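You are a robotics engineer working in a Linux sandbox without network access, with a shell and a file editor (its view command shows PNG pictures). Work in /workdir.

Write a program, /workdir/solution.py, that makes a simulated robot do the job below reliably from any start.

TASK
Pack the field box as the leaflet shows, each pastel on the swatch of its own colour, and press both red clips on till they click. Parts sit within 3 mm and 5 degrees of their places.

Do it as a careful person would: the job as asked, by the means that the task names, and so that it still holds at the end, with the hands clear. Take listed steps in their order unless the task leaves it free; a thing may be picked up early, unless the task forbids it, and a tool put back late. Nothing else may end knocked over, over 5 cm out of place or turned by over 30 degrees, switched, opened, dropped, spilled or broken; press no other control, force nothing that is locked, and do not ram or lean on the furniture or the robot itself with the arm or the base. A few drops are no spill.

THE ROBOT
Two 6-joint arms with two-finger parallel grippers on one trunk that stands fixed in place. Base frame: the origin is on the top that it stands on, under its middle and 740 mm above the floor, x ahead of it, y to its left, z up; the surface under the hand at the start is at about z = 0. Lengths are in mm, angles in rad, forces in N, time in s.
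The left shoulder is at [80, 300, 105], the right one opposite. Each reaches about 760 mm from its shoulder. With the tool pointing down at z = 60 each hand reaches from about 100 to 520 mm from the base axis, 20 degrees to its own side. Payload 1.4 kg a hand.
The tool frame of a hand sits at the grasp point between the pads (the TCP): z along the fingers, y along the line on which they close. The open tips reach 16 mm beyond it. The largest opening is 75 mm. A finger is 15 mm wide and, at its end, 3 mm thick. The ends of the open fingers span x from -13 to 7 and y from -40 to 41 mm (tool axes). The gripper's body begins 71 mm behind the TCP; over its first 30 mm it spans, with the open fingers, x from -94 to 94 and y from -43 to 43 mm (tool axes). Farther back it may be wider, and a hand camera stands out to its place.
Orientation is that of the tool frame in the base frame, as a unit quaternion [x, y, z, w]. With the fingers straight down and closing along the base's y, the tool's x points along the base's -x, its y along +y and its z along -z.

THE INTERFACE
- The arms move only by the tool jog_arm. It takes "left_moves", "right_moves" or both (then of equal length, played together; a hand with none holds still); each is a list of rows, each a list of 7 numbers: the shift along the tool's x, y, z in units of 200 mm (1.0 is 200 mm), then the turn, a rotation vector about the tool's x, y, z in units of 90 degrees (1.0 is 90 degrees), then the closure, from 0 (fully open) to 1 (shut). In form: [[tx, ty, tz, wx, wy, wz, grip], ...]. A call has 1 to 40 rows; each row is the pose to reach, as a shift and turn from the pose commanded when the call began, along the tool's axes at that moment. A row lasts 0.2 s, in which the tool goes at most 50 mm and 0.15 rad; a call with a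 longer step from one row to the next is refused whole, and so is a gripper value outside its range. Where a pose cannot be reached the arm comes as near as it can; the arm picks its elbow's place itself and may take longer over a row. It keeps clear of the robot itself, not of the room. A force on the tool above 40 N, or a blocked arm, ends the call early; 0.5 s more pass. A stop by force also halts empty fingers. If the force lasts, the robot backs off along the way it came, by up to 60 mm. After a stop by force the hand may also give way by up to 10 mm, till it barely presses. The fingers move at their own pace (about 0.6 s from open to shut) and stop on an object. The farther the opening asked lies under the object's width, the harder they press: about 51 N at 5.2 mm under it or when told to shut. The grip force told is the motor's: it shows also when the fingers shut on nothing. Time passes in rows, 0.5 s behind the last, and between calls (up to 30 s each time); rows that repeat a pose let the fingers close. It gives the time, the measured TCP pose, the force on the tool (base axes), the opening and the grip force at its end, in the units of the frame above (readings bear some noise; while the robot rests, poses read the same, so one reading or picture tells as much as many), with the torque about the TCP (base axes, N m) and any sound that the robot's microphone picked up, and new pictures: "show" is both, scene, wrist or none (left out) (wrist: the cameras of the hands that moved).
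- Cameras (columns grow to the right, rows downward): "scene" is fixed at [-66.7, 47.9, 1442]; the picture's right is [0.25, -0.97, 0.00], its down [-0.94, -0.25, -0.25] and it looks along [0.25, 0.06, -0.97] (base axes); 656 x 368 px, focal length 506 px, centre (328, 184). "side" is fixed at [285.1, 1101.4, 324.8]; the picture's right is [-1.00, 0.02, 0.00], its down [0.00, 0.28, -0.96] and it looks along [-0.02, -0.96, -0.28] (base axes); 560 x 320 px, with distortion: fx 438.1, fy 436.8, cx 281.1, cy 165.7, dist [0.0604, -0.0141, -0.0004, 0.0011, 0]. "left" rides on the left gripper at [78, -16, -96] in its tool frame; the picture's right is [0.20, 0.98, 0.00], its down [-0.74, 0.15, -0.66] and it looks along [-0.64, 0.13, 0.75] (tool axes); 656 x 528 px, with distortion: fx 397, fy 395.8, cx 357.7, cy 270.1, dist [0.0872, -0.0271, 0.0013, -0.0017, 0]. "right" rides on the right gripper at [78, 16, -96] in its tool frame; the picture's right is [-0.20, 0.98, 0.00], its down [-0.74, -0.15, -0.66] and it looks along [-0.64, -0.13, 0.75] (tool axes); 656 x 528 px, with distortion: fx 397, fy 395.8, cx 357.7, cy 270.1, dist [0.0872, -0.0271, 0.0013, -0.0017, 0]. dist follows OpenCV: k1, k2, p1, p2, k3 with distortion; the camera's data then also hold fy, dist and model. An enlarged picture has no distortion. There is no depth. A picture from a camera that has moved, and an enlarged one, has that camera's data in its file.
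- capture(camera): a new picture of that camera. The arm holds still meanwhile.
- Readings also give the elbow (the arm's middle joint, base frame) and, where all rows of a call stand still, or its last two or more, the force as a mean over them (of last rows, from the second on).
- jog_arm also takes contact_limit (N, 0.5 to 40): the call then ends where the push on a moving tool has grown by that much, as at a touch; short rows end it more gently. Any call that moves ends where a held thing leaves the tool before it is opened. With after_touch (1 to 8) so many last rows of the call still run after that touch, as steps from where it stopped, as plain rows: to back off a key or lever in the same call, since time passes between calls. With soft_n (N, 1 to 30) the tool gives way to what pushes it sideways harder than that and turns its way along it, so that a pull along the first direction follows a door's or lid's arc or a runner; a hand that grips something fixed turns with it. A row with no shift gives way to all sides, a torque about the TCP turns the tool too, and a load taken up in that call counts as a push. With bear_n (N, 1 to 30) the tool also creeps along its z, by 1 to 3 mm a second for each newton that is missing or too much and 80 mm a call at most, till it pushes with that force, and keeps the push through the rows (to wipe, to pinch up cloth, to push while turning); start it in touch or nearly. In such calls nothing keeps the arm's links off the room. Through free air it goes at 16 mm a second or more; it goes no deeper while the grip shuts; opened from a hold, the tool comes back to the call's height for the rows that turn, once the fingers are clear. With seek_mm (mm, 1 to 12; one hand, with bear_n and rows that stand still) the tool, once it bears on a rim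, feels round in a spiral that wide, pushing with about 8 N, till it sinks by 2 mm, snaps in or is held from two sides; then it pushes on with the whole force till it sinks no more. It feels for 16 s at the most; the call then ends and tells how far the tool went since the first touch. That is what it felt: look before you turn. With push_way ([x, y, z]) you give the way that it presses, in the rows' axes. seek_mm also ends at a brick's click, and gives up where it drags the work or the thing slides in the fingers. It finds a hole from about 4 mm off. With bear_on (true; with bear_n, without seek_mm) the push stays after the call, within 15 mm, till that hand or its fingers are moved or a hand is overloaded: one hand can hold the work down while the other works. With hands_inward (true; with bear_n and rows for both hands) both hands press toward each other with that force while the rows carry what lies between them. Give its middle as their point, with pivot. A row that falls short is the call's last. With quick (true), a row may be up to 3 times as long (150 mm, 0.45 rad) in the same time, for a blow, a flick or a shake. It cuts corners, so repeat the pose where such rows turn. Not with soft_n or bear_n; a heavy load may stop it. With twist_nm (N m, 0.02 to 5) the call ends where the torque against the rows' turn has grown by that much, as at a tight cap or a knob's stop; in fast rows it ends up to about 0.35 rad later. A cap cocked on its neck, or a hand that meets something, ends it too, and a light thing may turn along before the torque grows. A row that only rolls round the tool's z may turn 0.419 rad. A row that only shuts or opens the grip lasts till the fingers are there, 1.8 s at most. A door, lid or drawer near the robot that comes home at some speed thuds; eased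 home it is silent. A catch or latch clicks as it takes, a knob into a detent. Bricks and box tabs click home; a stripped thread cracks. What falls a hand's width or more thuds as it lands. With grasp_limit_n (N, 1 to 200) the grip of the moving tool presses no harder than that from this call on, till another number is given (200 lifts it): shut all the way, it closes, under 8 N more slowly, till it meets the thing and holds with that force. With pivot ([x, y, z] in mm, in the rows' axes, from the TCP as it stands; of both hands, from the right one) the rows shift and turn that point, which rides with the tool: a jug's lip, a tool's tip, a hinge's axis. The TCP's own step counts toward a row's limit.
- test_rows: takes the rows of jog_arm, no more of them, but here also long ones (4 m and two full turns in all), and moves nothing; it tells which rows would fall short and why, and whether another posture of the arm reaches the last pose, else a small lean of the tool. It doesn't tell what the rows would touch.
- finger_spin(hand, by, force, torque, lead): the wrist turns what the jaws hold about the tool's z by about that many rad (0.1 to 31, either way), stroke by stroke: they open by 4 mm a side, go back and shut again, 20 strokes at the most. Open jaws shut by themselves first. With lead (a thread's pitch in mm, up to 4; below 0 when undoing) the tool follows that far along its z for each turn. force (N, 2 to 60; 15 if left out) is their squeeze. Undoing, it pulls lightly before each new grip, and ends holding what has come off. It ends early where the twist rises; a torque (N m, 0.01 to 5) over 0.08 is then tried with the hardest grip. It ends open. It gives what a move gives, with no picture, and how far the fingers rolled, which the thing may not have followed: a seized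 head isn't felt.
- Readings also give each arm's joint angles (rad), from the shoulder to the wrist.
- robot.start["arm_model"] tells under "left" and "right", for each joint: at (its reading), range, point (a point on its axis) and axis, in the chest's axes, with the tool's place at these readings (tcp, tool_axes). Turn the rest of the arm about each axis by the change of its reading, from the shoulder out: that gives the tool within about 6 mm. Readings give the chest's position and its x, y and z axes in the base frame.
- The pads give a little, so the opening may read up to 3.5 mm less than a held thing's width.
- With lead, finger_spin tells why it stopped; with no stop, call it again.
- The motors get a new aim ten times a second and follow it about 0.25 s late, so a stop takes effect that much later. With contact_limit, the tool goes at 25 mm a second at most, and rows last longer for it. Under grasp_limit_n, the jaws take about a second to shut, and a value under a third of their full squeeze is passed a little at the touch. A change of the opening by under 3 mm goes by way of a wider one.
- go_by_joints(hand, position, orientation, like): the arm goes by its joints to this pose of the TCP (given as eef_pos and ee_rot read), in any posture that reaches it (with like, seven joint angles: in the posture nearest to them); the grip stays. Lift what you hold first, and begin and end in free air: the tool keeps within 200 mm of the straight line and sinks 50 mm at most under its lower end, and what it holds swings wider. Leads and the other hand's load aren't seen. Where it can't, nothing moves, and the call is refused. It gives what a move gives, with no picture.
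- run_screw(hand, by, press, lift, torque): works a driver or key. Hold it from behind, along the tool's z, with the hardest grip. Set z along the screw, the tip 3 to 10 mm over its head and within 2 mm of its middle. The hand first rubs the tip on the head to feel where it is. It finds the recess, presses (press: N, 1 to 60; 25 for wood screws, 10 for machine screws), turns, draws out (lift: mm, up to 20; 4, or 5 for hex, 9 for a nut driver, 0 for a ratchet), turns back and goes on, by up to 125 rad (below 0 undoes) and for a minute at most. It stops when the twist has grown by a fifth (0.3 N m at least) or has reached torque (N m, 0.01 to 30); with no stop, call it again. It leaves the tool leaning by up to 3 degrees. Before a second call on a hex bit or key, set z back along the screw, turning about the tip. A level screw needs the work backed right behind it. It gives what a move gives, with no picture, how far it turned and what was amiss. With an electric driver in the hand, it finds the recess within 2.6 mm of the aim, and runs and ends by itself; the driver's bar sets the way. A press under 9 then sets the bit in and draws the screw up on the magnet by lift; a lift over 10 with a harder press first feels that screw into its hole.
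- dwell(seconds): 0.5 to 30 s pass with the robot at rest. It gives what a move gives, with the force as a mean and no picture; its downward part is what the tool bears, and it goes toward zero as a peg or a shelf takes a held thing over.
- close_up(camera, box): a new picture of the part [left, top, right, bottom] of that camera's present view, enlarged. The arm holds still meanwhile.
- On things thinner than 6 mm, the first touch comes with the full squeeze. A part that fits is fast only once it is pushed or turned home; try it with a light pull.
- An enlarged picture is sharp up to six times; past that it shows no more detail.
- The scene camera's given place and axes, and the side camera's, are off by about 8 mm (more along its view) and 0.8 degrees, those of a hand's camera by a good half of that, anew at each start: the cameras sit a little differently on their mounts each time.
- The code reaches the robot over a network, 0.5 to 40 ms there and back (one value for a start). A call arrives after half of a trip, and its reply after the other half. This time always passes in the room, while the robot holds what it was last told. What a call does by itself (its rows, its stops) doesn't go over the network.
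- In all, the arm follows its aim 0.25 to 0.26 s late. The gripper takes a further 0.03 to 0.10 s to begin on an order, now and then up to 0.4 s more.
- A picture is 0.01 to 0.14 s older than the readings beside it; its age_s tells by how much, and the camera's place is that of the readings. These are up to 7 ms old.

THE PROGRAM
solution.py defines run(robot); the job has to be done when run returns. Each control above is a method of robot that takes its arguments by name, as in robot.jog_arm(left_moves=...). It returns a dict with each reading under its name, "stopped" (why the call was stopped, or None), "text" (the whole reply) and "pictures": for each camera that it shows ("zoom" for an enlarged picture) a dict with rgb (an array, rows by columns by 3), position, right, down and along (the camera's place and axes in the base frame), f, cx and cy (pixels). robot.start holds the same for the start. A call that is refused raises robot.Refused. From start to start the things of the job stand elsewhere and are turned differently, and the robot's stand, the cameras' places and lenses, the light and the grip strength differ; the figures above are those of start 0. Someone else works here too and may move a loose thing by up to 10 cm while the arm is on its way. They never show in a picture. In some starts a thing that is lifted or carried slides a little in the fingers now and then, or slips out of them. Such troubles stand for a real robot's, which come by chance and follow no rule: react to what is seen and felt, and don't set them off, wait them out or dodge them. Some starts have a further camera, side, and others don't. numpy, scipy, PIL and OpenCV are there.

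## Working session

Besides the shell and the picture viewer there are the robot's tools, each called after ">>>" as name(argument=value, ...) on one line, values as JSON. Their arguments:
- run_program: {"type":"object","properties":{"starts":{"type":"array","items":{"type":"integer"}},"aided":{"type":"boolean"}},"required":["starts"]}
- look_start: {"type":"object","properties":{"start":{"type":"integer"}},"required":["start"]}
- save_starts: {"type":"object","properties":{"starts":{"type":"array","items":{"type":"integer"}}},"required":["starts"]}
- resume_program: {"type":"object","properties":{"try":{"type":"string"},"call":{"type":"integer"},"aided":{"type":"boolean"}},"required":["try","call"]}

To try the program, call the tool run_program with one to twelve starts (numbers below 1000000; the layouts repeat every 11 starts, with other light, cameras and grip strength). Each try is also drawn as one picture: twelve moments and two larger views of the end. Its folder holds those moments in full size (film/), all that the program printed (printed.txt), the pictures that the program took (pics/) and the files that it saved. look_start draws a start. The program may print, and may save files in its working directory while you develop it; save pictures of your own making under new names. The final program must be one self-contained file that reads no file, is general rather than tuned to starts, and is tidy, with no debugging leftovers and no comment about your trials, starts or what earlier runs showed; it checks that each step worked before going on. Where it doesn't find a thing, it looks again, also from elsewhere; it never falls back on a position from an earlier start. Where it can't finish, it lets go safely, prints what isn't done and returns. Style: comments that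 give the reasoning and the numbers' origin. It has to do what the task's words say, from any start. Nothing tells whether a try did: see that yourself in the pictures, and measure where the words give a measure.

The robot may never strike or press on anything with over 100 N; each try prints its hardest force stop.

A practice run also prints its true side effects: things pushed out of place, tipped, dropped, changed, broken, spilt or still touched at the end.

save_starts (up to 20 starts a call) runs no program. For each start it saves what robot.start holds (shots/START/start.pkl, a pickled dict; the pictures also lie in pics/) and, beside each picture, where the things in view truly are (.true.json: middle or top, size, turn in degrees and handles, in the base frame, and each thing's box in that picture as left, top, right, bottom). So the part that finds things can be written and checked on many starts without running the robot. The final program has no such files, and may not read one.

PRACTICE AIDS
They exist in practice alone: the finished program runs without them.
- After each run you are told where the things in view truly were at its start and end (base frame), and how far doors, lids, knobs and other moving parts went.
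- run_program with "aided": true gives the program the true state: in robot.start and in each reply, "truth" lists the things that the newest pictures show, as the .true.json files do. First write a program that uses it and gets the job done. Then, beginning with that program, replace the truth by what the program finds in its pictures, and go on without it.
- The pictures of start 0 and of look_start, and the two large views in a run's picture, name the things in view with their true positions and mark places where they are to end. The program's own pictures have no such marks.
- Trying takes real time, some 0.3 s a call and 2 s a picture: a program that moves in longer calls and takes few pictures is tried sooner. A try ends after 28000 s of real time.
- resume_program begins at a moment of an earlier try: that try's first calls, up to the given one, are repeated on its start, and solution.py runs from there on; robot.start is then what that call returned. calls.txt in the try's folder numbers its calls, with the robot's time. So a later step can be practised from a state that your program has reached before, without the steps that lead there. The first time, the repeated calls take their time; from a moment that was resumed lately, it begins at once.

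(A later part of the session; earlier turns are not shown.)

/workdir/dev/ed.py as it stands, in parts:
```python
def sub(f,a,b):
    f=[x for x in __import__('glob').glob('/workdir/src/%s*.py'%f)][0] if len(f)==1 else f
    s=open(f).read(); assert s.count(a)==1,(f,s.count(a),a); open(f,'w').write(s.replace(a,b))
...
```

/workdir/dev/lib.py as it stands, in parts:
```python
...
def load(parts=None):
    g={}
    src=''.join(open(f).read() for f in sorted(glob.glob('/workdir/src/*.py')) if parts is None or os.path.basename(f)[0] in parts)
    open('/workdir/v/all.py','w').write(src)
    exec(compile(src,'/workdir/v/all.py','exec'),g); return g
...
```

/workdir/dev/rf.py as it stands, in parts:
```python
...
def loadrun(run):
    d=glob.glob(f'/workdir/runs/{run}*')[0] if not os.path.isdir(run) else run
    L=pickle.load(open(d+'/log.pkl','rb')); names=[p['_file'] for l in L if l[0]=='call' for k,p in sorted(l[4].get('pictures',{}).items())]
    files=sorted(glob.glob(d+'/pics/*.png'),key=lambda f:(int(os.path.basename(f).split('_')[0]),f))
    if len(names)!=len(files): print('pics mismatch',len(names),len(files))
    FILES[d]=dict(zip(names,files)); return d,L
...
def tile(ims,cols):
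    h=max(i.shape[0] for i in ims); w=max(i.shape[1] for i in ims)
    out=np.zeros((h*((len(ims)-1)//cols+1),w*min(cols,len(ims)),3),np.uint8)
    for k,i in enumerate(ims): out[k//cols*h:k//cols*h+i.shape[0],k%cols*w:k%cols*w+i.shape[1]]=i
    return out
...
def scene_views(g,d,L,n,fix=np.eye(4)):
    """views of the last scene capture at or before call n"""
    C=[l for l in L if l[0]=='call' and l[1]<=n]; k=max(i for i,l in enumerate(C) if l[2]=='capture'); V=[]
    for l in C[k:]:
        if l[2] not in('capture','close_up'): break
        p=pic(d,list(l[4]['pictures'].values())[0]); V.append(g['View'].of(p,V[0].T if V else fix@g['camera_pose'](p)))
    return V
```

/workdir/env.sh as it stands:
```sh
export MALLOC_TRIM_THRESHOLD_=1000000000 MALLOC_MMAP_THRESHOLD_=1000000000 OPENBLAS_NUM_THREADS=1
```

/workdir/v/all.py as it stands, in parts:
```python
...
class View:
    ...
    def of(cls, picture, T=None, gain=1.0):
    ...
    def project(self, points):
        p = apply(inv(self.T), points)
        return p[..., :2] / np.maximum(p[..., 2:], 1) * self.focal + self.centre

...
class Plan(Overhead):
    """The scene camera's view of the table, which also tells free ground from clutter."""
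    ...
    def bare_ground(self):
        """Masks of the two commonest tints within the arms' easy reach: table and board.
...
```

View /workdir/v/a.png

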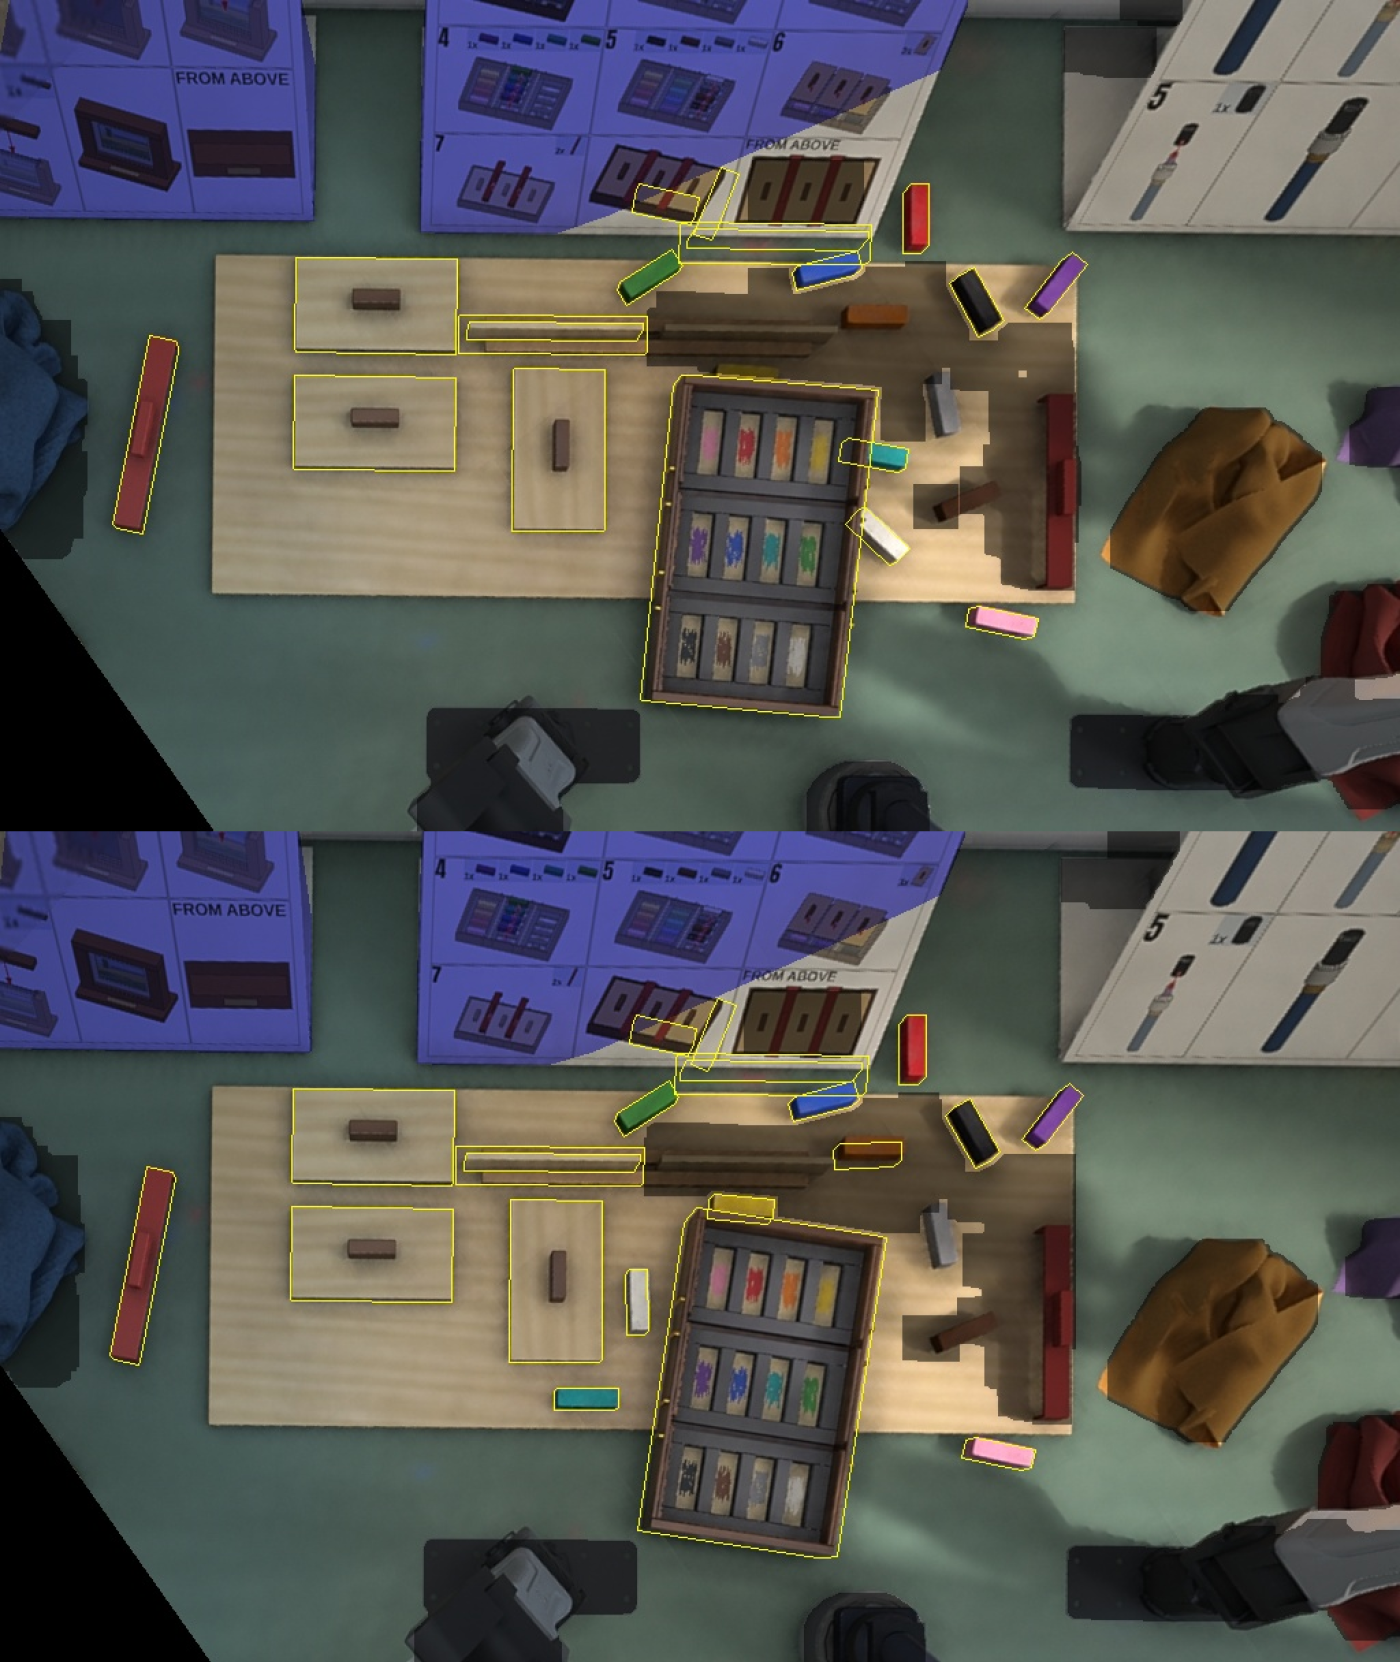

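```bash
cd /workdir; cat src/d_find.py
```

```text
# ---------------------------------------------------------------- finding parts anywhere

class Overhead(View):
    """Pictures from one place, joined and turned into a view straight down on a region."""
    LEVEL = 20          # about the height of the parts' tops
    PIXEL = 1.25        # mm; a divider's top is then five pixels wide

    def __init__(self, views, low, high):
        eye = views[0].T[:3, 3]
        size = tuple(int(n) for n in (np.array(high) - low) / self.PIXEL)
        focal = (eye[2] - self.LEVEL) / self.PIXEL
        self.T, self.focal = pose(eye) @ turn(x=180), np.array([focal, focal])
        self.centre = np.array([eye[0] - low[0], high[1] - eye[1]]) / self.PIXEL
        image, valid = np.zeros((size[1], size[0], 3), np.uint8), np.zeros(size[::-1], np.uint8)
        rays = self.rays([(0, 0), (1, 0), (0, 1)])
        for v in views:
            K = np.array([[v.focal[0], 0, v.centre[0]], [0, v.focal[1], v.centre[1]], [0, 0, 1]])
            H = K @ v.T[:3, :3].T @ np.c_[rays[1] - rays[0], rays[2] - rays[0], rays[0]]
            inner = cv2.erode(v.valid, np.ones((5, 5)), borderValue=0)
            seen = cv2.warpPerspective(inner, H, size, flags=cv2.WARP_INVERSE_MAP) > 0
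            image[seen] = cv2.warpPerspective(v.raw, H, size, flags=cv2.WARP_INVERSE_MAP | cv2.INTER_CUBIC)[seen]
            valid[seen] = 1
        super().__init__(image, self.focal, self.centre, self.T, valid, views[0].gain)
        self.known, self.leaflets = np.zeros_like(valid), np.zeros_like(valid)      # not searched
        # For 16 directions: how clear an edge runs across it at or next to each pixel, 0 to 15.
        gx, gy = (cv2.Sobel(self.image, cv2.CV_32F, *d, scale=1 / 8) for d in ((1, 0), (0, 1)))
        xx, xy, yy = (cv2.transform(a * b, np.ones((1, 3))) for a, b in ((gx, gx), (gx, gy), (gy, gy)))
        self.across = []
        for angle in np.arange(16) * np.pi / 16:
            c, s = float(np.cos(angle)), float(np.sin(angle))
            power = 3 * (c * c * xx + 2 * c * s * xy + s * s * yy) - 2 * (xx + yy)
            clear = np.sqrt(power.clip(0))
            clear = (16.5 * clear / (clear + 7)).clip(max=15).astype(np.uint8)
            self.across.append(cv2.dilate(clear, np.ones((3, 3))))

    def rule_out(self, T, blocks):
        """Nothing else is to be found where this thing lies."""
        self.hide(T, corners(blocks))
        outline = cv2.convexHull(self.project(apply(T, corners(blocks))).reshape(-1, 2).astype(np.int32))
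        cv2.fillConvexPoly(self.known, outline, 1)

    def rectangles(self, top, count, ground=BOARD_TOP / 2):
        """The best places for the top face of this block, as (score, pose) with its part
        standing at that height. An edge behind a known thing counts as half seen."""
        level = top[5] + ground
        half = (top[3:5] - top[9] / 3) * self.focal[0] / (self.T[2, 3] - level)
        pad = int(np.hypot(*half)) + 2
        maps = [np.pad(np.where(self.known, 8, m), pad) for m in self.across]
        rows, columns = self.valid.shape
        best, which = np.zeros((rows, columns), np.uint16), np.zeros((rows, columns), np.uint8)
        angles = np.linspace(0, np.pi, int(min(half[0], 70) * 1.2), endpoint=False)
        for index, angle in enumerate(angles):
            axes = np.array([[np.cos(angle), np.sin(angle)], [-np.sin(angle), np.cos(angle)]])
            pairs = []
            for k in (0, 1):
                edge = maps[int(round(angle / np.pi * 16) + 8 * k) % 16]
                sides = []
                for sign in (-1, 1):
                    total = np.zeros((rows, columns), np.uint8)
                    for t in np.linspace(-1, 1, 8) * max(half[1 - k] - 3, 0.5):
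                        u, v = np.round(pad + sign * half[k] * axes[k] + t * axes[1 - k]).astype(int)
                        total += edge[v:v + rows, u:u + columns]
                    sides.append(total)
                pairs.append(cv2.multiply(*sides, scale=1 / 60))
            score = cv2.multiply(*pairs, dtype=cv2.CV_16U)
            which = cv2.max(which, cv2.compare(score, best, cv2.CMP_GT) & index)
            best = cv2.max(best, score)
        best[cv2.erode(self.leaflets | self.known, np.ones((7, 7))) > 0] = 0
        found = []
        for _ in range(count):
            _, score, _, (u, v) = cv2.minMaxLoc(best)
            cv2.circle(best, (u, v), int(min(half[1], 12)) + 3, 0, -1)
            place = self.on_level((u, v), level) - [0, 0, top[5]]
            found.append(((score / 240 ** 2) ** 0.25, pose(place) @ turn(z=-np.degrees(angles[which[v, u]]))))
        return found


class Plan(Overhead):
    """The scene camera's view of the table, which also tells free ground from clutter."""

    def __init__(self, views, low, high):
        super().__init__(views, low, high)
        self.grounds = self.bare_ground()
        if self.grounds[1].any():       # the board serves as the colour reference
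            self.image *= np.float32(BOARD / np.median(self.image[self.grounds[1] > 0], 0)).clip(0.6, 1.6)
        self.stands = []        # pose and blocks of the leaflets and of the wall behind them
        self.find_leaflets()

    def bare_ground(self):
        """Masks of the two commonest tints within the arms' easy reach: table and board.
        Tints are used since shadows and patches of sun change them little."""
        smooth = cv2.blur(self.image, (3, 3)) + 3
        tint = (smooth[..., :2] / smooth.sum(2, keepdims=True) * 200).astype(np.uint8)
        rest = (self.valid > 0) & (smooth[..., 1] > 35)
        reach = int(self.project((500, 0, self.LEVEL))[0])
        masks = []
        for _ in range(2):
            counts = cv2.calcHist([tint[:, :reach]], [0, 1], rest[:, :reach].astype(np.uint8), [200, 200], [0, 200] * 2)
            peak = np.array(cv2.minMaxLoc(cv2.GaussianBlur(counts, (0, 0), 1))[3][::-1])
            mask = rest & (np.linalg.norm((tint - peak.astype(np.float32)) / [6, 3.5], axis=2) < 1)
            masks.append((np.linalg.norm(peak - 200 * np.array(BOARD[:2]) / sum(BOARD)), mask))
            rest = rest & ~mask
        return [mask.astype(np.uint8) for _, mask in sorted(masks, key=lambda m: -m[0])]

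    def find_leaflets(self):
        """A leaflet is a big patch of white beyond the board (x = 520) and the parked arms, with
        holes where its pictures are. It is 300 mm high and leans back by 33 degrees from its
        lower edge, toward a wall."""
        white = self.image.min(2) > np.maximum(0.82 * self.image.max(2), 112)
        white = cv2.morphologyEx(white & ~(self.grounds[0] | self.grounds[1]), cv2.MORPH_OPEN, np.ones((3, 3)))
        outlines = cv2.findContours(cv2.dilate(white, np.ones((3, 3))), cv2.RETR_EXTERNAL, cv2.CHAIN_APPROX_SIMPLE)[0]
        for hull in map(cv2.convexHull, outlines):
            if cv2.contourArea(hull) > 5000 and self.on_level(hull.mean((0, 1)), 0)[0] > 520:
                cv2.fillConvexPoly(self.leaflets, hull, 1)
                outline = self.on_level(cv2.approxPolyDP(hull, 6, True)[:, 0], 0)
                foot = outline[outline[:, 0] < outline[:, 0].min() + 25]
                T = pose((foot[:, 0].mean(), 0, 0))
                sheet = block((0, 150), (foot[:, 1].min(), foot[:, 1].max()), (0, 300), PAPER)
                self.stands += [(T @ turn(y=33), np.array([sheet])),
                                (T, np.array([block((175, 400), 2000, (0, 1000), PAPER)]))]

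    def ground_shares(self, points):
        """How many of these points show the bare table, and how many the bare board."""
        pixels = self.project(points)
        return np.array([sample(mask, pixels, cv2.INTER_NEAREST).mean() for mask in self.grounds])

    def even(self, points):
        """Whether no edge runs through these points."""
        pixels = self.project(points)
        return (np.max([sample(m, pixels, cv2.INTER_NEAREST) for m in self.across[::2]], 0) > 7).mean() < 0.04

    def grounded(self, T, blocks):
        """T moved along the line of sight to the height of the ground round the part."""
        table, board = self.ground_shares(apply(T, ring(blocks))) + 0.01
        sight = T[:3, 3] - self.T[:3, 3]
        return pose(sight * (BOARD_TOP * board / (table + board) - T[2, 3]) / sight[2]) @ T

    def map_clutter(self):
        """Note how far it is to the big things that are neither ground nor known."""
        other = self.valid & ~(self.grounds[0] | self.grounds[1] | cv2.dilate(self.known, np.ones((5, 5))))
        other = cv2.morphologyEx(other & ~self.leaflets, cv2.MORPH_CLOSE, np.ones((5, 5)))
        other = cv2.morphologyEx(other, cv2.MORPH_OPEN, np.ones((29, 29)))      # stains are smaller
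        self.clutter = cv2.distanceTransform((other == 0).astype(np.uint8), cv2.DIST_L2, 3) * self.PIXEL

    def clutter_gap(self, points):
        """How far points keep from the leaflets and from that clutter: cloths, 45 mm high."""
        pixels = self.project(points * [1, 1, 0]).clip(0, np.array(self.valid.shape[::-1]) - 1.01)
        return min([np.maximum(sample(self.clutter, pixels), points[:, 2] - 45).min()]
                   + [block_gap(points, T, blocks) for T, blocks in self.stands])


def colour_at(view, T, x, y, z):
    """The median colour on a patch of a part, or None where it is hidden."""
    points = apply(T, grid(x, y, [z]))
    points = points[view.sees(points)]
    return np.median(view.colours(view.project(points)), 0) if len(points) > 3 else None


def swatch_colours(view, box):
    return [colour_at(view, box, np.linspace(x - 13, x + 13, 9), [y - 3, y, y + 3], SWATCH) for x, y in POCKETS]


def colour_distance(seen, colour):
    """In deviations. Sun and shade change the brightness by some 13 %, the tint by some 5 %."""
    sheen = 15 + 0.3 * np.max(colour, -1, keepdims=True)      # swamps a strong colour's weak channels
    d = np.log(seen + sheen) - np.log(colour + sheen)
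    level = d.mean(-1, keepdims=True)
    return np.sqrt((((d - level) / 0.05) ** 2).sum(-1) + (level[..., 0] / 0.13) ** 2)


def surface(view, T, blocks):
    """Points spread over the box that are in view, and the colours that they should show."""
    points = grid(np.arange(-150, 151, 5.3), np.arange(-90, 91, 4.1), [FOAM_TOP])
    points = points[view.sees(apply(T, points), 3)]
    which, colours = cast(blocks, apply(inv(T), view.T[:3, 3]), points)
    return apply(T, points[which >= 0]), colours[which >= 0]


def camera_gain(view, T):
    """By how much a camera shows the empty box's foam and walls brighter, per colour."""
    points, colours = surface(view, T, BOX)
    plain = (colours == FOAM).all(1) | (colours == WALNUT).all(1)
    return view.gain * np.median(view.colours(view.project(points[plain])) / colours[plain], 0)


def colour_misfit(seen, colours):
    """The share of many points whose tint or relative brightness is wrong, from logarithms."""
    level = (seen - colours).mean(-1, keepdims=True)
    tint = (((seen - colours - level) / 0.2) ** 2).sum(-1, keepdims=True)
    return (tint + ((level - np.median(level, -2, keepdims=True)) / 0.5) ** 2).clip(max=1).mean((-2, -1))


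def pocket_off(view, T, blocks):
    """Whether the box's colours fit better one pocket or one bay away, where edges look the same."""
    misfits = []
    for shift in ((0, 0, 0), (0, ROW, 0), (0, -ROW, 0), (BAY, 0, 0), (-BAY, 0, 0)):
        points, colours = surface(view, T @ pose(shift), blocks)
        seen = view.colours(view.project(points))
        misfits.append(colour_misfit(np.log(seen + 15), np.log(colours + 15)) if len(points) > 100 else 1)
    return min(misfits) < 0.8 * misfits[0]


def match_box(view, T, blocks, doubt):
    """The pose near T at which the box's colours fit the picture best. Its edges alone would not
    do from afar, since they repeat with the pockets. Random poses are tried, the best kept and
    varied, each time by less; a variation is sized by how far it moves the picture."""
    points, colours = surface(view, T, blocks)
    if len(points) < 50:
        return T
    random = np.random.default_rng(0)
    pick = random.permutation(len(points))[:350]
    points, colours = apply(inv(T), points[pick]), np.log(colours[pick] + 15).astype(np.float32)
    rates = np.array([view.project(apply(T @ nudge(step / 100), points)) - view.project(apply(T, points))
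                      for step in np.diag(doubt)]).reshape(6, -1) * 100

    def misfit(image, steps):
        moves = steps * doubt
        placed = points @ Rotation.from_rotvec(moves[:, 3:]).as_matrix().transpose(0, 2, 1) + moves[:, None, :3]
        return colour_misfit(sample(image, view.project(apply(T, placed))), colours) + 0.001 * (steps ** 2).sum(1)
    best = np.zeros((1, 6))
    for pixels, count in ((1000, 5000), (16, 2000), (11, 1500), (7, 1000), (4, 600), (2, 400)):
        shape = np.linalg.inv(rates @ rates.T / len(points) / (pixels / 2) ** 2 + np.eye(6))
        steps = np.resize(best, (count, 6)) + random.multivariate_normal(np.zeros(6), shape, count)
        image = np.log(cv2.GaussianBlur(view.image, (0, 0), min(pixels / 4, 4)) + 15)
        costs = np.concatenate([misfit(image, some) for some in np.split(steps, count // 50)])
        best = steps[np.argsort(costs)[:count // 50]]
    return T @ nudge(best[0] * doubt)


def footprint(blocks, margin, step=6.0):
    """Points that cover the ground under these blocks and a margin round them."""
    low, high = blocks[:, :2].min(0) - margin, blocks[:, 3:5].max(0) + margin
    return grid(*(np.linspace(a, b, int((b - a) / step) + 2) for a, b in zip(low, high)), [0])


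def ring(blocks):
    points = footprint(blocks, 16)
    return points[(abs(points[:, :2]) > blocks[:, 3:5].max(0) + 7).any(1)]


def top_points(part):
    """Points on the face that a part is searched by, clear of its edges."""
    x, y, z = part.mark[3:6]
    return grid(np.linspace(5 - x, x - 5, 9), np.linspace(-1, 1, 3) * max(y - 5, 1), [z])


def paint(view, points):
    """The colour of a patch and how mottled it is (1: as by grain), or None if it is mostly hidden.
    A part is of one colour all over, which tells it from swatches and print."""
    seen = view.colours(view.project(points[view.sees(points)]))
    if len(seen) < 0.35 * len(points):
        return None, np.inf
    colour = np.median(seen, 0)
    return colour, np.percentile(np.linalg.norm(seen - colour, axis=1), 75) / (0.06 * colour.max() + 5)


def sightings(plan, parts):
    """Where the plan shows these parts of one kind: a pose or None for each."""
    model = parts[0]
    patch, surround = top_points(model), ring(model.blocks)
    colours = np.array([p.mark[6:9] for p in parts])
    found = []
    for shape, T in plan.rectangles(model.mark, 250 if model.kind in ('pastel', 'cover') else 60):
        colour, mottle = paint(plan, apply(T, patch))
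        # Bare ground round it tells a part from pictures on the leaflets and from the box.
        cost = 8 * (1 - shape) + 8 * max(0.55 - plan.ground_shares(apply(T, surround)).sum(), 0)
        if colour is not None:
            found.append((cost + min(mottle, 3) + min(colour_distance(colour, colours).min(), 3), cost, colour, T))
    kept = []
    for _, cost, colour, T in sorted(found, key=lambda f: f[0])[:3 * len(parts) + 10]:
        blocks = pastel_blocks(colour) if model.kind == 'pastel' else model.blocks
        fit = fit_blocks([plan], blocks, plan.grounded(T, blocks), spread(2.5, 2, 1, 2, 3, 3), reach=3)
        colour, mottle = paint(plan, apply(fit.T, patch))
        if colour is not None:
            kept.append((cost + 1.5 * mottle + 8 * (1 - fit.support), colour, fit.T))
    kept.sort(key=lambda f: f[0] + colour_distance(f[1], colours).min())
    apart = []
    for cost, colour, T in kept:
        size = model.blocks[:, 3:5].max(0) * [1.7, 1.5] + [0, 3]
        if all((abs(apply(inv(other), T[:3, 3])[:2]) > size).any() for _, _, other in apart):
            apart.append((cost, colour, T))
    costs = np.array([cost + colour_distance(colour, colours) for cost, colour, _ in apart]).reshape(-1, len(parts))
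    for column, part in enumerate(parts):       # parts that look alike keep their places
        for row, (_, _, T) in enumerate(apart):
            costs[row, column] -= 0.2 * (part.T is not None and np.linalg.norm(gap(part.T, T)[:3]) < 20)
    costs = np.vstack([costs, np.full((len(parts),) * 2, 11.0)])        # rows for "not seen"
    rows, columns = linear_sum_assignment(costs)
    poses = [None] * len(parts)
    for row, column in zip(rows, columns):
        poses[column] = apart[row][2] if row < len(apart) else None
    return poses
```

```bash
cd /workdir; cat dev/rs.py; cat dev/lib.py | head -50; ls dev | tr '\n' ' '; ls shots | wc -l
```

```text
"""rebuild the Job of a run at a call"""
from rf import *
g=load(); globals().update({k:v for k,v in g.items() if k[0]!='_'})
def rebuild(run,n):
    d,L=loadrun(run); S=[l for l in L if l[0]=='state' and l[1]<=n][-1][2]; sv=[l for l in L if l[0]=='survey' and l[1]<=n][-1]
    class R: start=L[0][4]
    j=Job(R); j.fix,j.box,j.racks=np.array(S['fix']),np.array(S['box']),[np.array(T) for T in S['racks']]
    by={p.name:p for p in j.parts}; j.parts=[by[x[0]] for x in S['parts']]; Ts={x[0]:x[1] for x in sv[2]['parts']}
    for p,(nm,seat,packed) in zip(j.parts,S['parts']): p.packed=packed; p.seat=np.array(seat); p.T=Ts[nm]
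    for a,(o,m,gn,aim,c) in zip(j.arms,S['arms']): a.offsets,a.mount,a.gain,a.aim,a.box=np.array(o),np.array(m),np.array(gn),np.array(aim),j.box
    mid=j.box[1,3]*.5+100; j.plan=Plan(scene_views(g,d,L,sv[1],j.fix),(-20,mid-640),(740,mid+640)); j.plan.rule_out(j.box,BOX_HULL)
    for p in j.parts:
        if p.T is not None: j.plan.rule_out(p.T,p.blocks)
        if p.packed: p.T=None
    j.plan.map_clutter(); j.level_known=True
    return j,by
def why(j,arm,T,opening,part):
    q=arm.joints(T,0.06)
    if q is None: return 'joints %s'%(None if inverse(arm.base,T) is None else (inverse(arm.base,T)-arm.offsets).round(2))
    pts=arm.body(q,opening)
    return 'clut %.0f stands %s robot %.0f things %.0f low %.0f'%(j.plan.clutter_gap(pts),[round(block_gap(pts,*s)) for s in j.plan.stands],block_gap(pts,np.eye(4),ROBOT),min(block_gap(pts,*t) for t in j.things(part)),pts[:,2].min())
import glob,pickle,json,time,sys,os
def load(parts=None):
    g={}
    src=''.join(open(f).read() for f in sorted(glob.glob('/workdir/src/*.py')) if parts is None or os.path.basename(f)[0] in parts)
    open('/workdir/v/all.py','w').write(src)
    exec(compile(src,'/workdir/v/all.py','exec'),g); return g
import numpy as np, cv2
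np.set_printoptions(precision=2,suppress=True,linewidth=170)
def show(g,view,fits,sc=2,img=None):
    if img is None: img=cv2.resize(view.image.clip(0,255).astype(np.uint8)[...,::-1],None,fx=sc,fy=sc,interpolation=cv2.INTER_CUBIC)
    for f in fits:
        for e in getattr(f,'sets',[]):
            if e.view is not view: continue
            uv=(view.project(g['apply'](f.T,e.points))+.5)*sc-.5
            ok=e.weight*(abs(e.misses(f.T))<0.5+0.7/e.scale)
            for u,o in zip(uv,ok): cv2.circle(img,(int(round(u[0])),int(round(u[1]))),1 if sc>1.5 else 0,(0,255,0) if o>.5 else (0,255,255) if o>0 else (255,0,255),-1)
    return img
ba.py e1.py e2.py e3.py e4.py e5.py ed.py fit0.py hook.py k0.py kin.py lib.py mv.py ov.sh replay.py rf.py rr.py rs.py solution_019.py t1.py t10.py t11.py t12.py t13.py t14.py t15.py t16.py t17.py t18.py t19.py t2.py t20.py t21.py t22.py t23.py t24.py t25.py t26.py t27.py t28.py t29.py t3.py t30.py t31.py t32.py t33.py t34.py t35.py t36.py t37.py t38.py t39.py t4.py t40.py t41.py t42.py t43.py t44.py t45.py t46.py t47.py t48.py t49.py t5.py t50.py t51.py t52.py t53.py t54.py t55.py t6.py t60.py t61.py t7.py t8.py t9.py tr.sh vis0.py x1.py x2.py zoom.py 11
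```

```bash
cd /workdir; . ./env.sh; cd dev; cat > t62.py <<'E'
from rs import *
run,n=sys.argv[1],int(sys.argv[2])
d,L=loadrun(run); sv=[l for l in L if l[0]=='survey' and l[1]<=n][-1]; S=sv[2]
mid=S['box'][1,3]*.5+100; P=Plan(scene_views(g,d,L,sv[1],S['fix']),(-20,mid-640),(740,mid+640))
img=P.image.clip(0,255).astype(np.uint8)[...,::-1].copy(); m=img.copy(); m[P.grounds[0]>0]=(0,160,0); m[P.grounds[1]>0]=(0,200,255); m[P.leaflets>0]//=np.array([1,2,2],np.uint8)
cv2.imwrite('/workdir/v/a.png',np.vstack([np.rot90(img),np.rot90(m)]))
print(np.median(P.raw[P.grounds[1]>0],0),np.median(P.raw[P.grounds[0]>0],0))
E
python3 t62.py 026_start35 37
```

```text
[150. 139. 114.] [73. 89. 82.]
```

View /workdir/v/a.png

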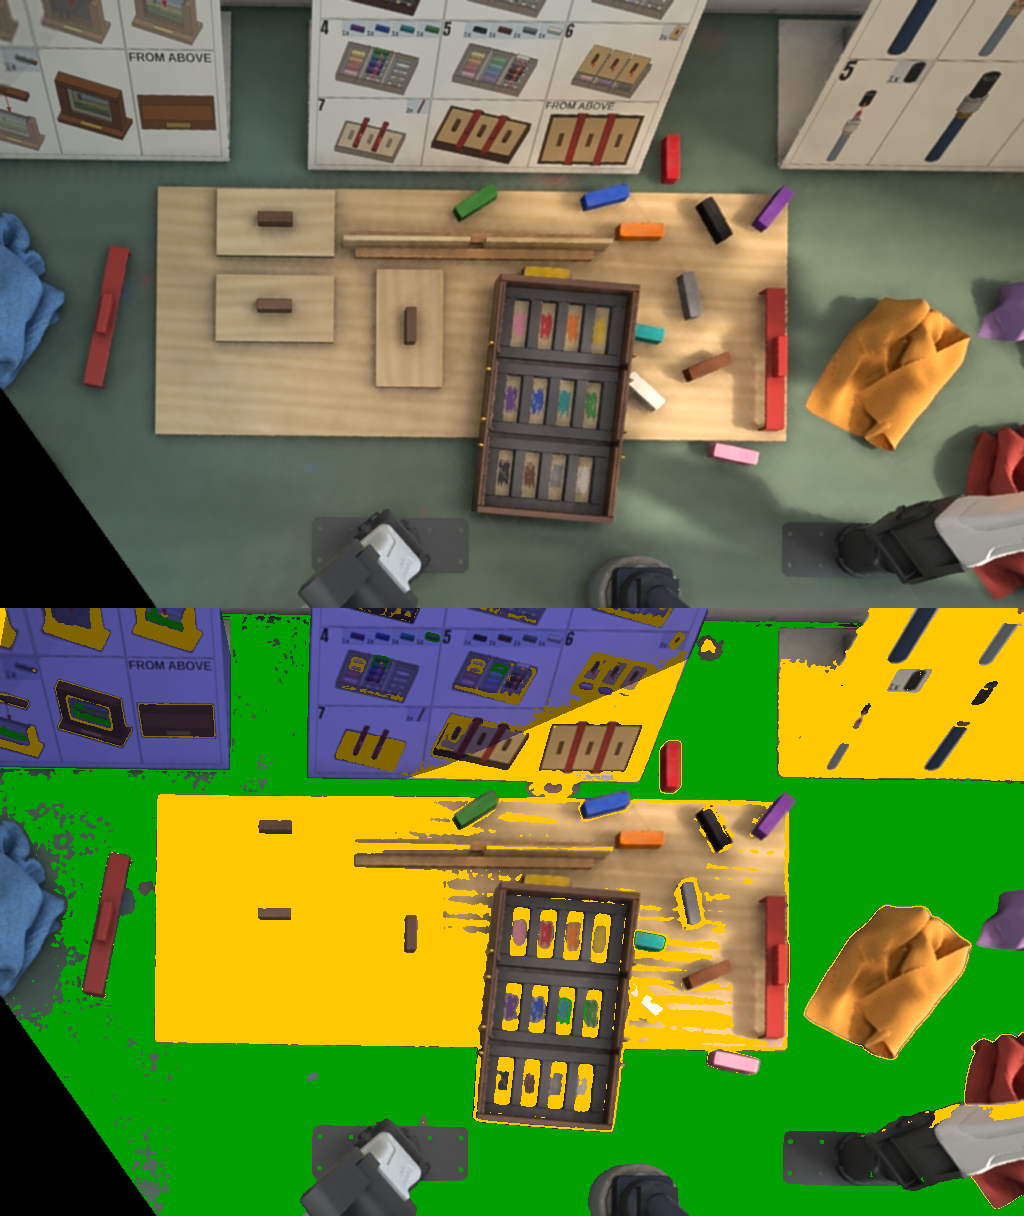

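>>> save_starts(starts=[1000,1001,1002,1003,1004,1005,1006,1007,1008,1009,1010,1011,1012,1013,1014,1015,1016,1017,1018,1019])

```text
shots/1000: start.pkl, pics/000_scene.true.json, pics/000_right.true.json, pics/000_left.true.json, pics/000_side.true.json
shots/1001: start.pkl, pics/000_scene.true.json, pics/000_right.true.json, pics/000_left.true.json, pics/000_side.true.json
shots/1002: start.pkl, pics/000_scene.true.json, pics/000_right.true.json, pics/000_left.true.json, pics/000_side.true.json
shots/1003: start.pkl, pics/000_scene.true.json, pics/000_right.true.json, pics/000_left.true.json, pics/000_side.true.json
shots/1004: start.pkl, pics/000_scene.true.json, pics/000_right.true.json, pics/000_left.true.json, pics/000_side.true.json
shots/1005: start.pkl, pics/000_scene.true.json, pics/000_right.true.json, pics/000_left.true.json, pics/000_side.true.json
shots/1006: start.pkl, pics/000_scene.true.json, pics/000_right.true.json, pics/000_left.true.json, pics/000_side.true.json
shots/1007: start.pkl, pics/000_scene.true.json, pics/000_right.true.json, pics/000_left.true.json, pics/000_side.true.json
shots/1008: start.pkl, pics/000_scene.true.json, pics/000_right.true.json, pics/000_left.true.json, pics/000_side.true.json
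shots/1009: start.pkl, pics/000_scene.true.json, pics/000_right.true.json, pics/000_left.true.json, pics/000_side.true.json
shots/1010: start.pkl, pics/000_scene.true.json, pics/000_right.true.json, pics/000_left.true.json, pics/000_side.true.json
shots/1011: start.pkl, pics/000_scene.true.json, pics/000_right.true.json, pics/000_left.true.json, pics/000_side.true.json
shots/1012: start.pkl, pics/000_scene.true.json, pics/000_right.true.json, pics/000_left.true.json, pics/000_side.true.json
shots/1013: start.pkl, pics/000_scene.true.json, pics/000_right.true.json, pics/000_left.true.json, pics/000_side.true.json
shots/1014: start.pkl, pics/000_scene.true.json, pics/000_right.true.json, pics/000_left.true.json, pics/000_side.true.json
shots/1015: start.pkl, pics/000_scene.true.json, pics/000_right.true.json, pics/000_left.true.json, pics/000_side.true.json
shots/1016: start.pkl, pics/000_scene.true.json, pics/000_right.true.json, pics/000_left.true.json, pics/000_side.true.json
shots/1017: start.pkl, pics/000_scene.true.json, pics/000_right.true.json, pics/000_left.true.json, pics/000_side.true.json
shots/1018: start.pkl, pics/000_scene.true.json, pics/000_right.true.json, pics/000_left.true.json, pics/000_side.true.json
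shots/1019: start.pkl, pics/000_scene.true.json, pics/000_right.true.json, pics/000_left.true.json, pics/000_side.true.json
```

>>> save_starts(starts=[1020,1021,1022,1023,1024,1025,1026,1027,1028,1029,1030,1031,1032,1033,1034,1035,1036,1037,1038,1039])

```text
shots/1020: start.pkl, pics/000_scene.true.json, pics/000_right.true.json, pics/000_left.true.json, pics/000_side.true.json
shots/1021: start.pkl, pics/000_scene.true.json, pics/000_right.true.json, pics/000_left.true.json, pics/000_side.true.json
shots/1022: start.pkl, pics/000_scene.true.json, pics/000_right.true.json, pics/000_left.true.json, pics/000_side.true.json
shots/1023: start.pkl, pics/000_scene.true.json, pics/000_right.true.json, pics/000_left.true.json, pics/000_side.true.json
shots/1024: start.pkl, pics/000_scene.true.json, pics/000_right.true.json, pics/000_left.true.json, pics/000_side.true.json
shots/1025: start.pkl, pics/000_scene.true.json, pics/000_right.true.json, pics/000_left.true.json, pics/000_side.true.json
shots/1026: start.pkl, pics/000_scene.true.json, pics/000_right.true.json, pics/000_left.true.json, pics/000_side.true.json
shots/1027: start.pkl, pics/000_scene.true.json, pics/000_right.true.json, pics/000_left.true.json, pics/000_side.true.json
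shots/1028: start.pkl, pics/000_scene.true.json, pics/000_right.true.json, pics/000_left.true.json, pics/000_side.true.json
shots/1029: start.pkl, pics/000_scene.true.json, pics/000_right.true.json, pics/000_left.true.json, pics/000_side.true.json
shots/1030: start.pkl, pics/000_scene.true.json, pics/000_right.true.json, pics/000_left.true.json, pics/000_side.true.json
shots/1031: start.pkl, pics/000_scene.true.json, pics/000_right.true.json, pics/000_left.true.json, pics/000_side.true.json
shots/1032: start.pkl, pics/000_scene.true.json, pics/000_right.true.json, pics/000_left.true.json, pics/000_side.true.json
shots/1033: start.pkl, pics/000_scene.true.json, pics/000_right.true.json, pics/000_left.true.json, pics/000_side.true.json
shots/1034: start.pkl, pics/000_scene.true.json, pics/000_right.true.json, pics/000_left.true.json, pics/000_side.true.json
shots/1035: start.pkl, pics/000_scene.true.json, pics/000_right.true.json, pics/000_left.true.json, pics/000_side.true.json
shots/1036: start.pkl, pics/000_scene.true.json, pics/000_right.true.json, pics/000_left.true.json, pics/000_side.true.json
shots/1037: start.pkl, pics/000_scene.true.json, pics/000_right.true.json, pics/000_left.true.json, pics/000_side.true.json
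shots/1038: start.pkl, pics/000_scene.true.json, pics/000_right.true.json, pics/000_left.true.json, pics/000_side.true.json
shots/1039: start.pkl, pics/000_scene.true.json, pics/000_right.true.json, pics/000_left.true.json, pics/000_side.true.json
```

```bash
cd /workdir; . ./env.sh; cp -r src /workdir/dev/src_026; cat dev/ed.py; PYTHONPATH=dev python3 - <<'E'
from ed import *
sub('d','''        self.grounds = self.bare_ground()
        if self.grounds[1].any():''','''        self.grounds = self.bare_ground()
        for _ in range(3):
            self.level_tint()
            self.grounds = self.bare_ground()
        if self.grounds[1].any():''')
sub('d','''    def find_leaflets(self):''','''    def level_tint(self):
        """A lamp from one side tints the table unevenly. Each ground is of one colour, so what
        differs from that, averaged over some 80 mm, is the light's and is divided out."""
        def shrunk(image):
            return cv2.resize(np.float32(image), None, fx=1 / 8, fy=1 / 8, interpolation=cv2.INTER_AREA)
        logs = np.log(shrunk(self.image) + 3)
        tint, sums = logs - logs.mean(2, keepdims=True), np.zeros((*logs.shape[:2], 4), np.float32)
        for mask in self.grounds:
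            bare = shrunk(mask) > 0.9
            bare[:, int(self.project((520, 0, self.LEVEL))[0] / 8):] = False      # leaflets stand there
            if bare.any():
                sums[bare] = np.c_[tint[bare] - np.median(tint[bare], 0), np.ones(bare.sum())]
        sums = cv2.GaussianBlur(sums, (0, 0), 10 / self.PIXEL)
        self.image /= cv2.resize(np.exp(sums[..., :3] / (sums[..., 3:] + 1e-3)), self.valid.shape[::-1])

    def find_leaflets(self):''')
E
cd dev; cat > t63.py <<'E'
from rf import *
g=load('abcd'); ims=[]
for s in range(int(sys.argv[1]),int(sys.argv[2])):
    st=pickle.load(open(f'/workdir/shots/{s}/start.pkl','rb')); p=st['pictures']['scene']
    P=g['Plan']([g['View'].of(p)],(-20,-440),(740,840))
    m=P.image.clip(0,255).astype(np.uint8)[...,::-1].copy(); m[P.grounds[0]>0]=(0,160,0); m[P.grounds[1]>0]=(0,200,255); m[P.leaflets>0]//=np.array([1,2,2],np.uint8)
    m=cv2.resize(np.rot90(m).copy(),None,fx=.38,fy=.38,interpolation=cv2.INTER_AREA); cv2.putText(m,str(s),(5,20),0,.6,(255,255,255),2); ims.append(m)
cv2.imwrite('/workdir/v/b.png',tile(ims,5))
E
python3 t62.py 026_start35 37; time python3 t63.py 1000 1040
```

```text
def sub(f,a,b):
    f=[x for x in __import__('glob').glob('/workdir/src/%s*.py'%f)][0] if len(f)==1 else f
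    s=open(f).read(); assert s.count(a)==1,(f,s.count(a),a); open(f,'w').write(s.replace(a,b))
def span(f,a,b,new):
    f=[x for x in __import__('glob').glob('/workdir/src/%s*.py'%f)][0] if len(f)==1 else f
    s=open(f).read(); i=s.index(a); j=s.index(b,i) if b else len(s); open(f,'w').write(s[:i]+new+s[j:])
[150. 133. 104.] [73. 89. 82.]
real	0m23.672s
user	0m23.455s
sys	0m0.591s
```

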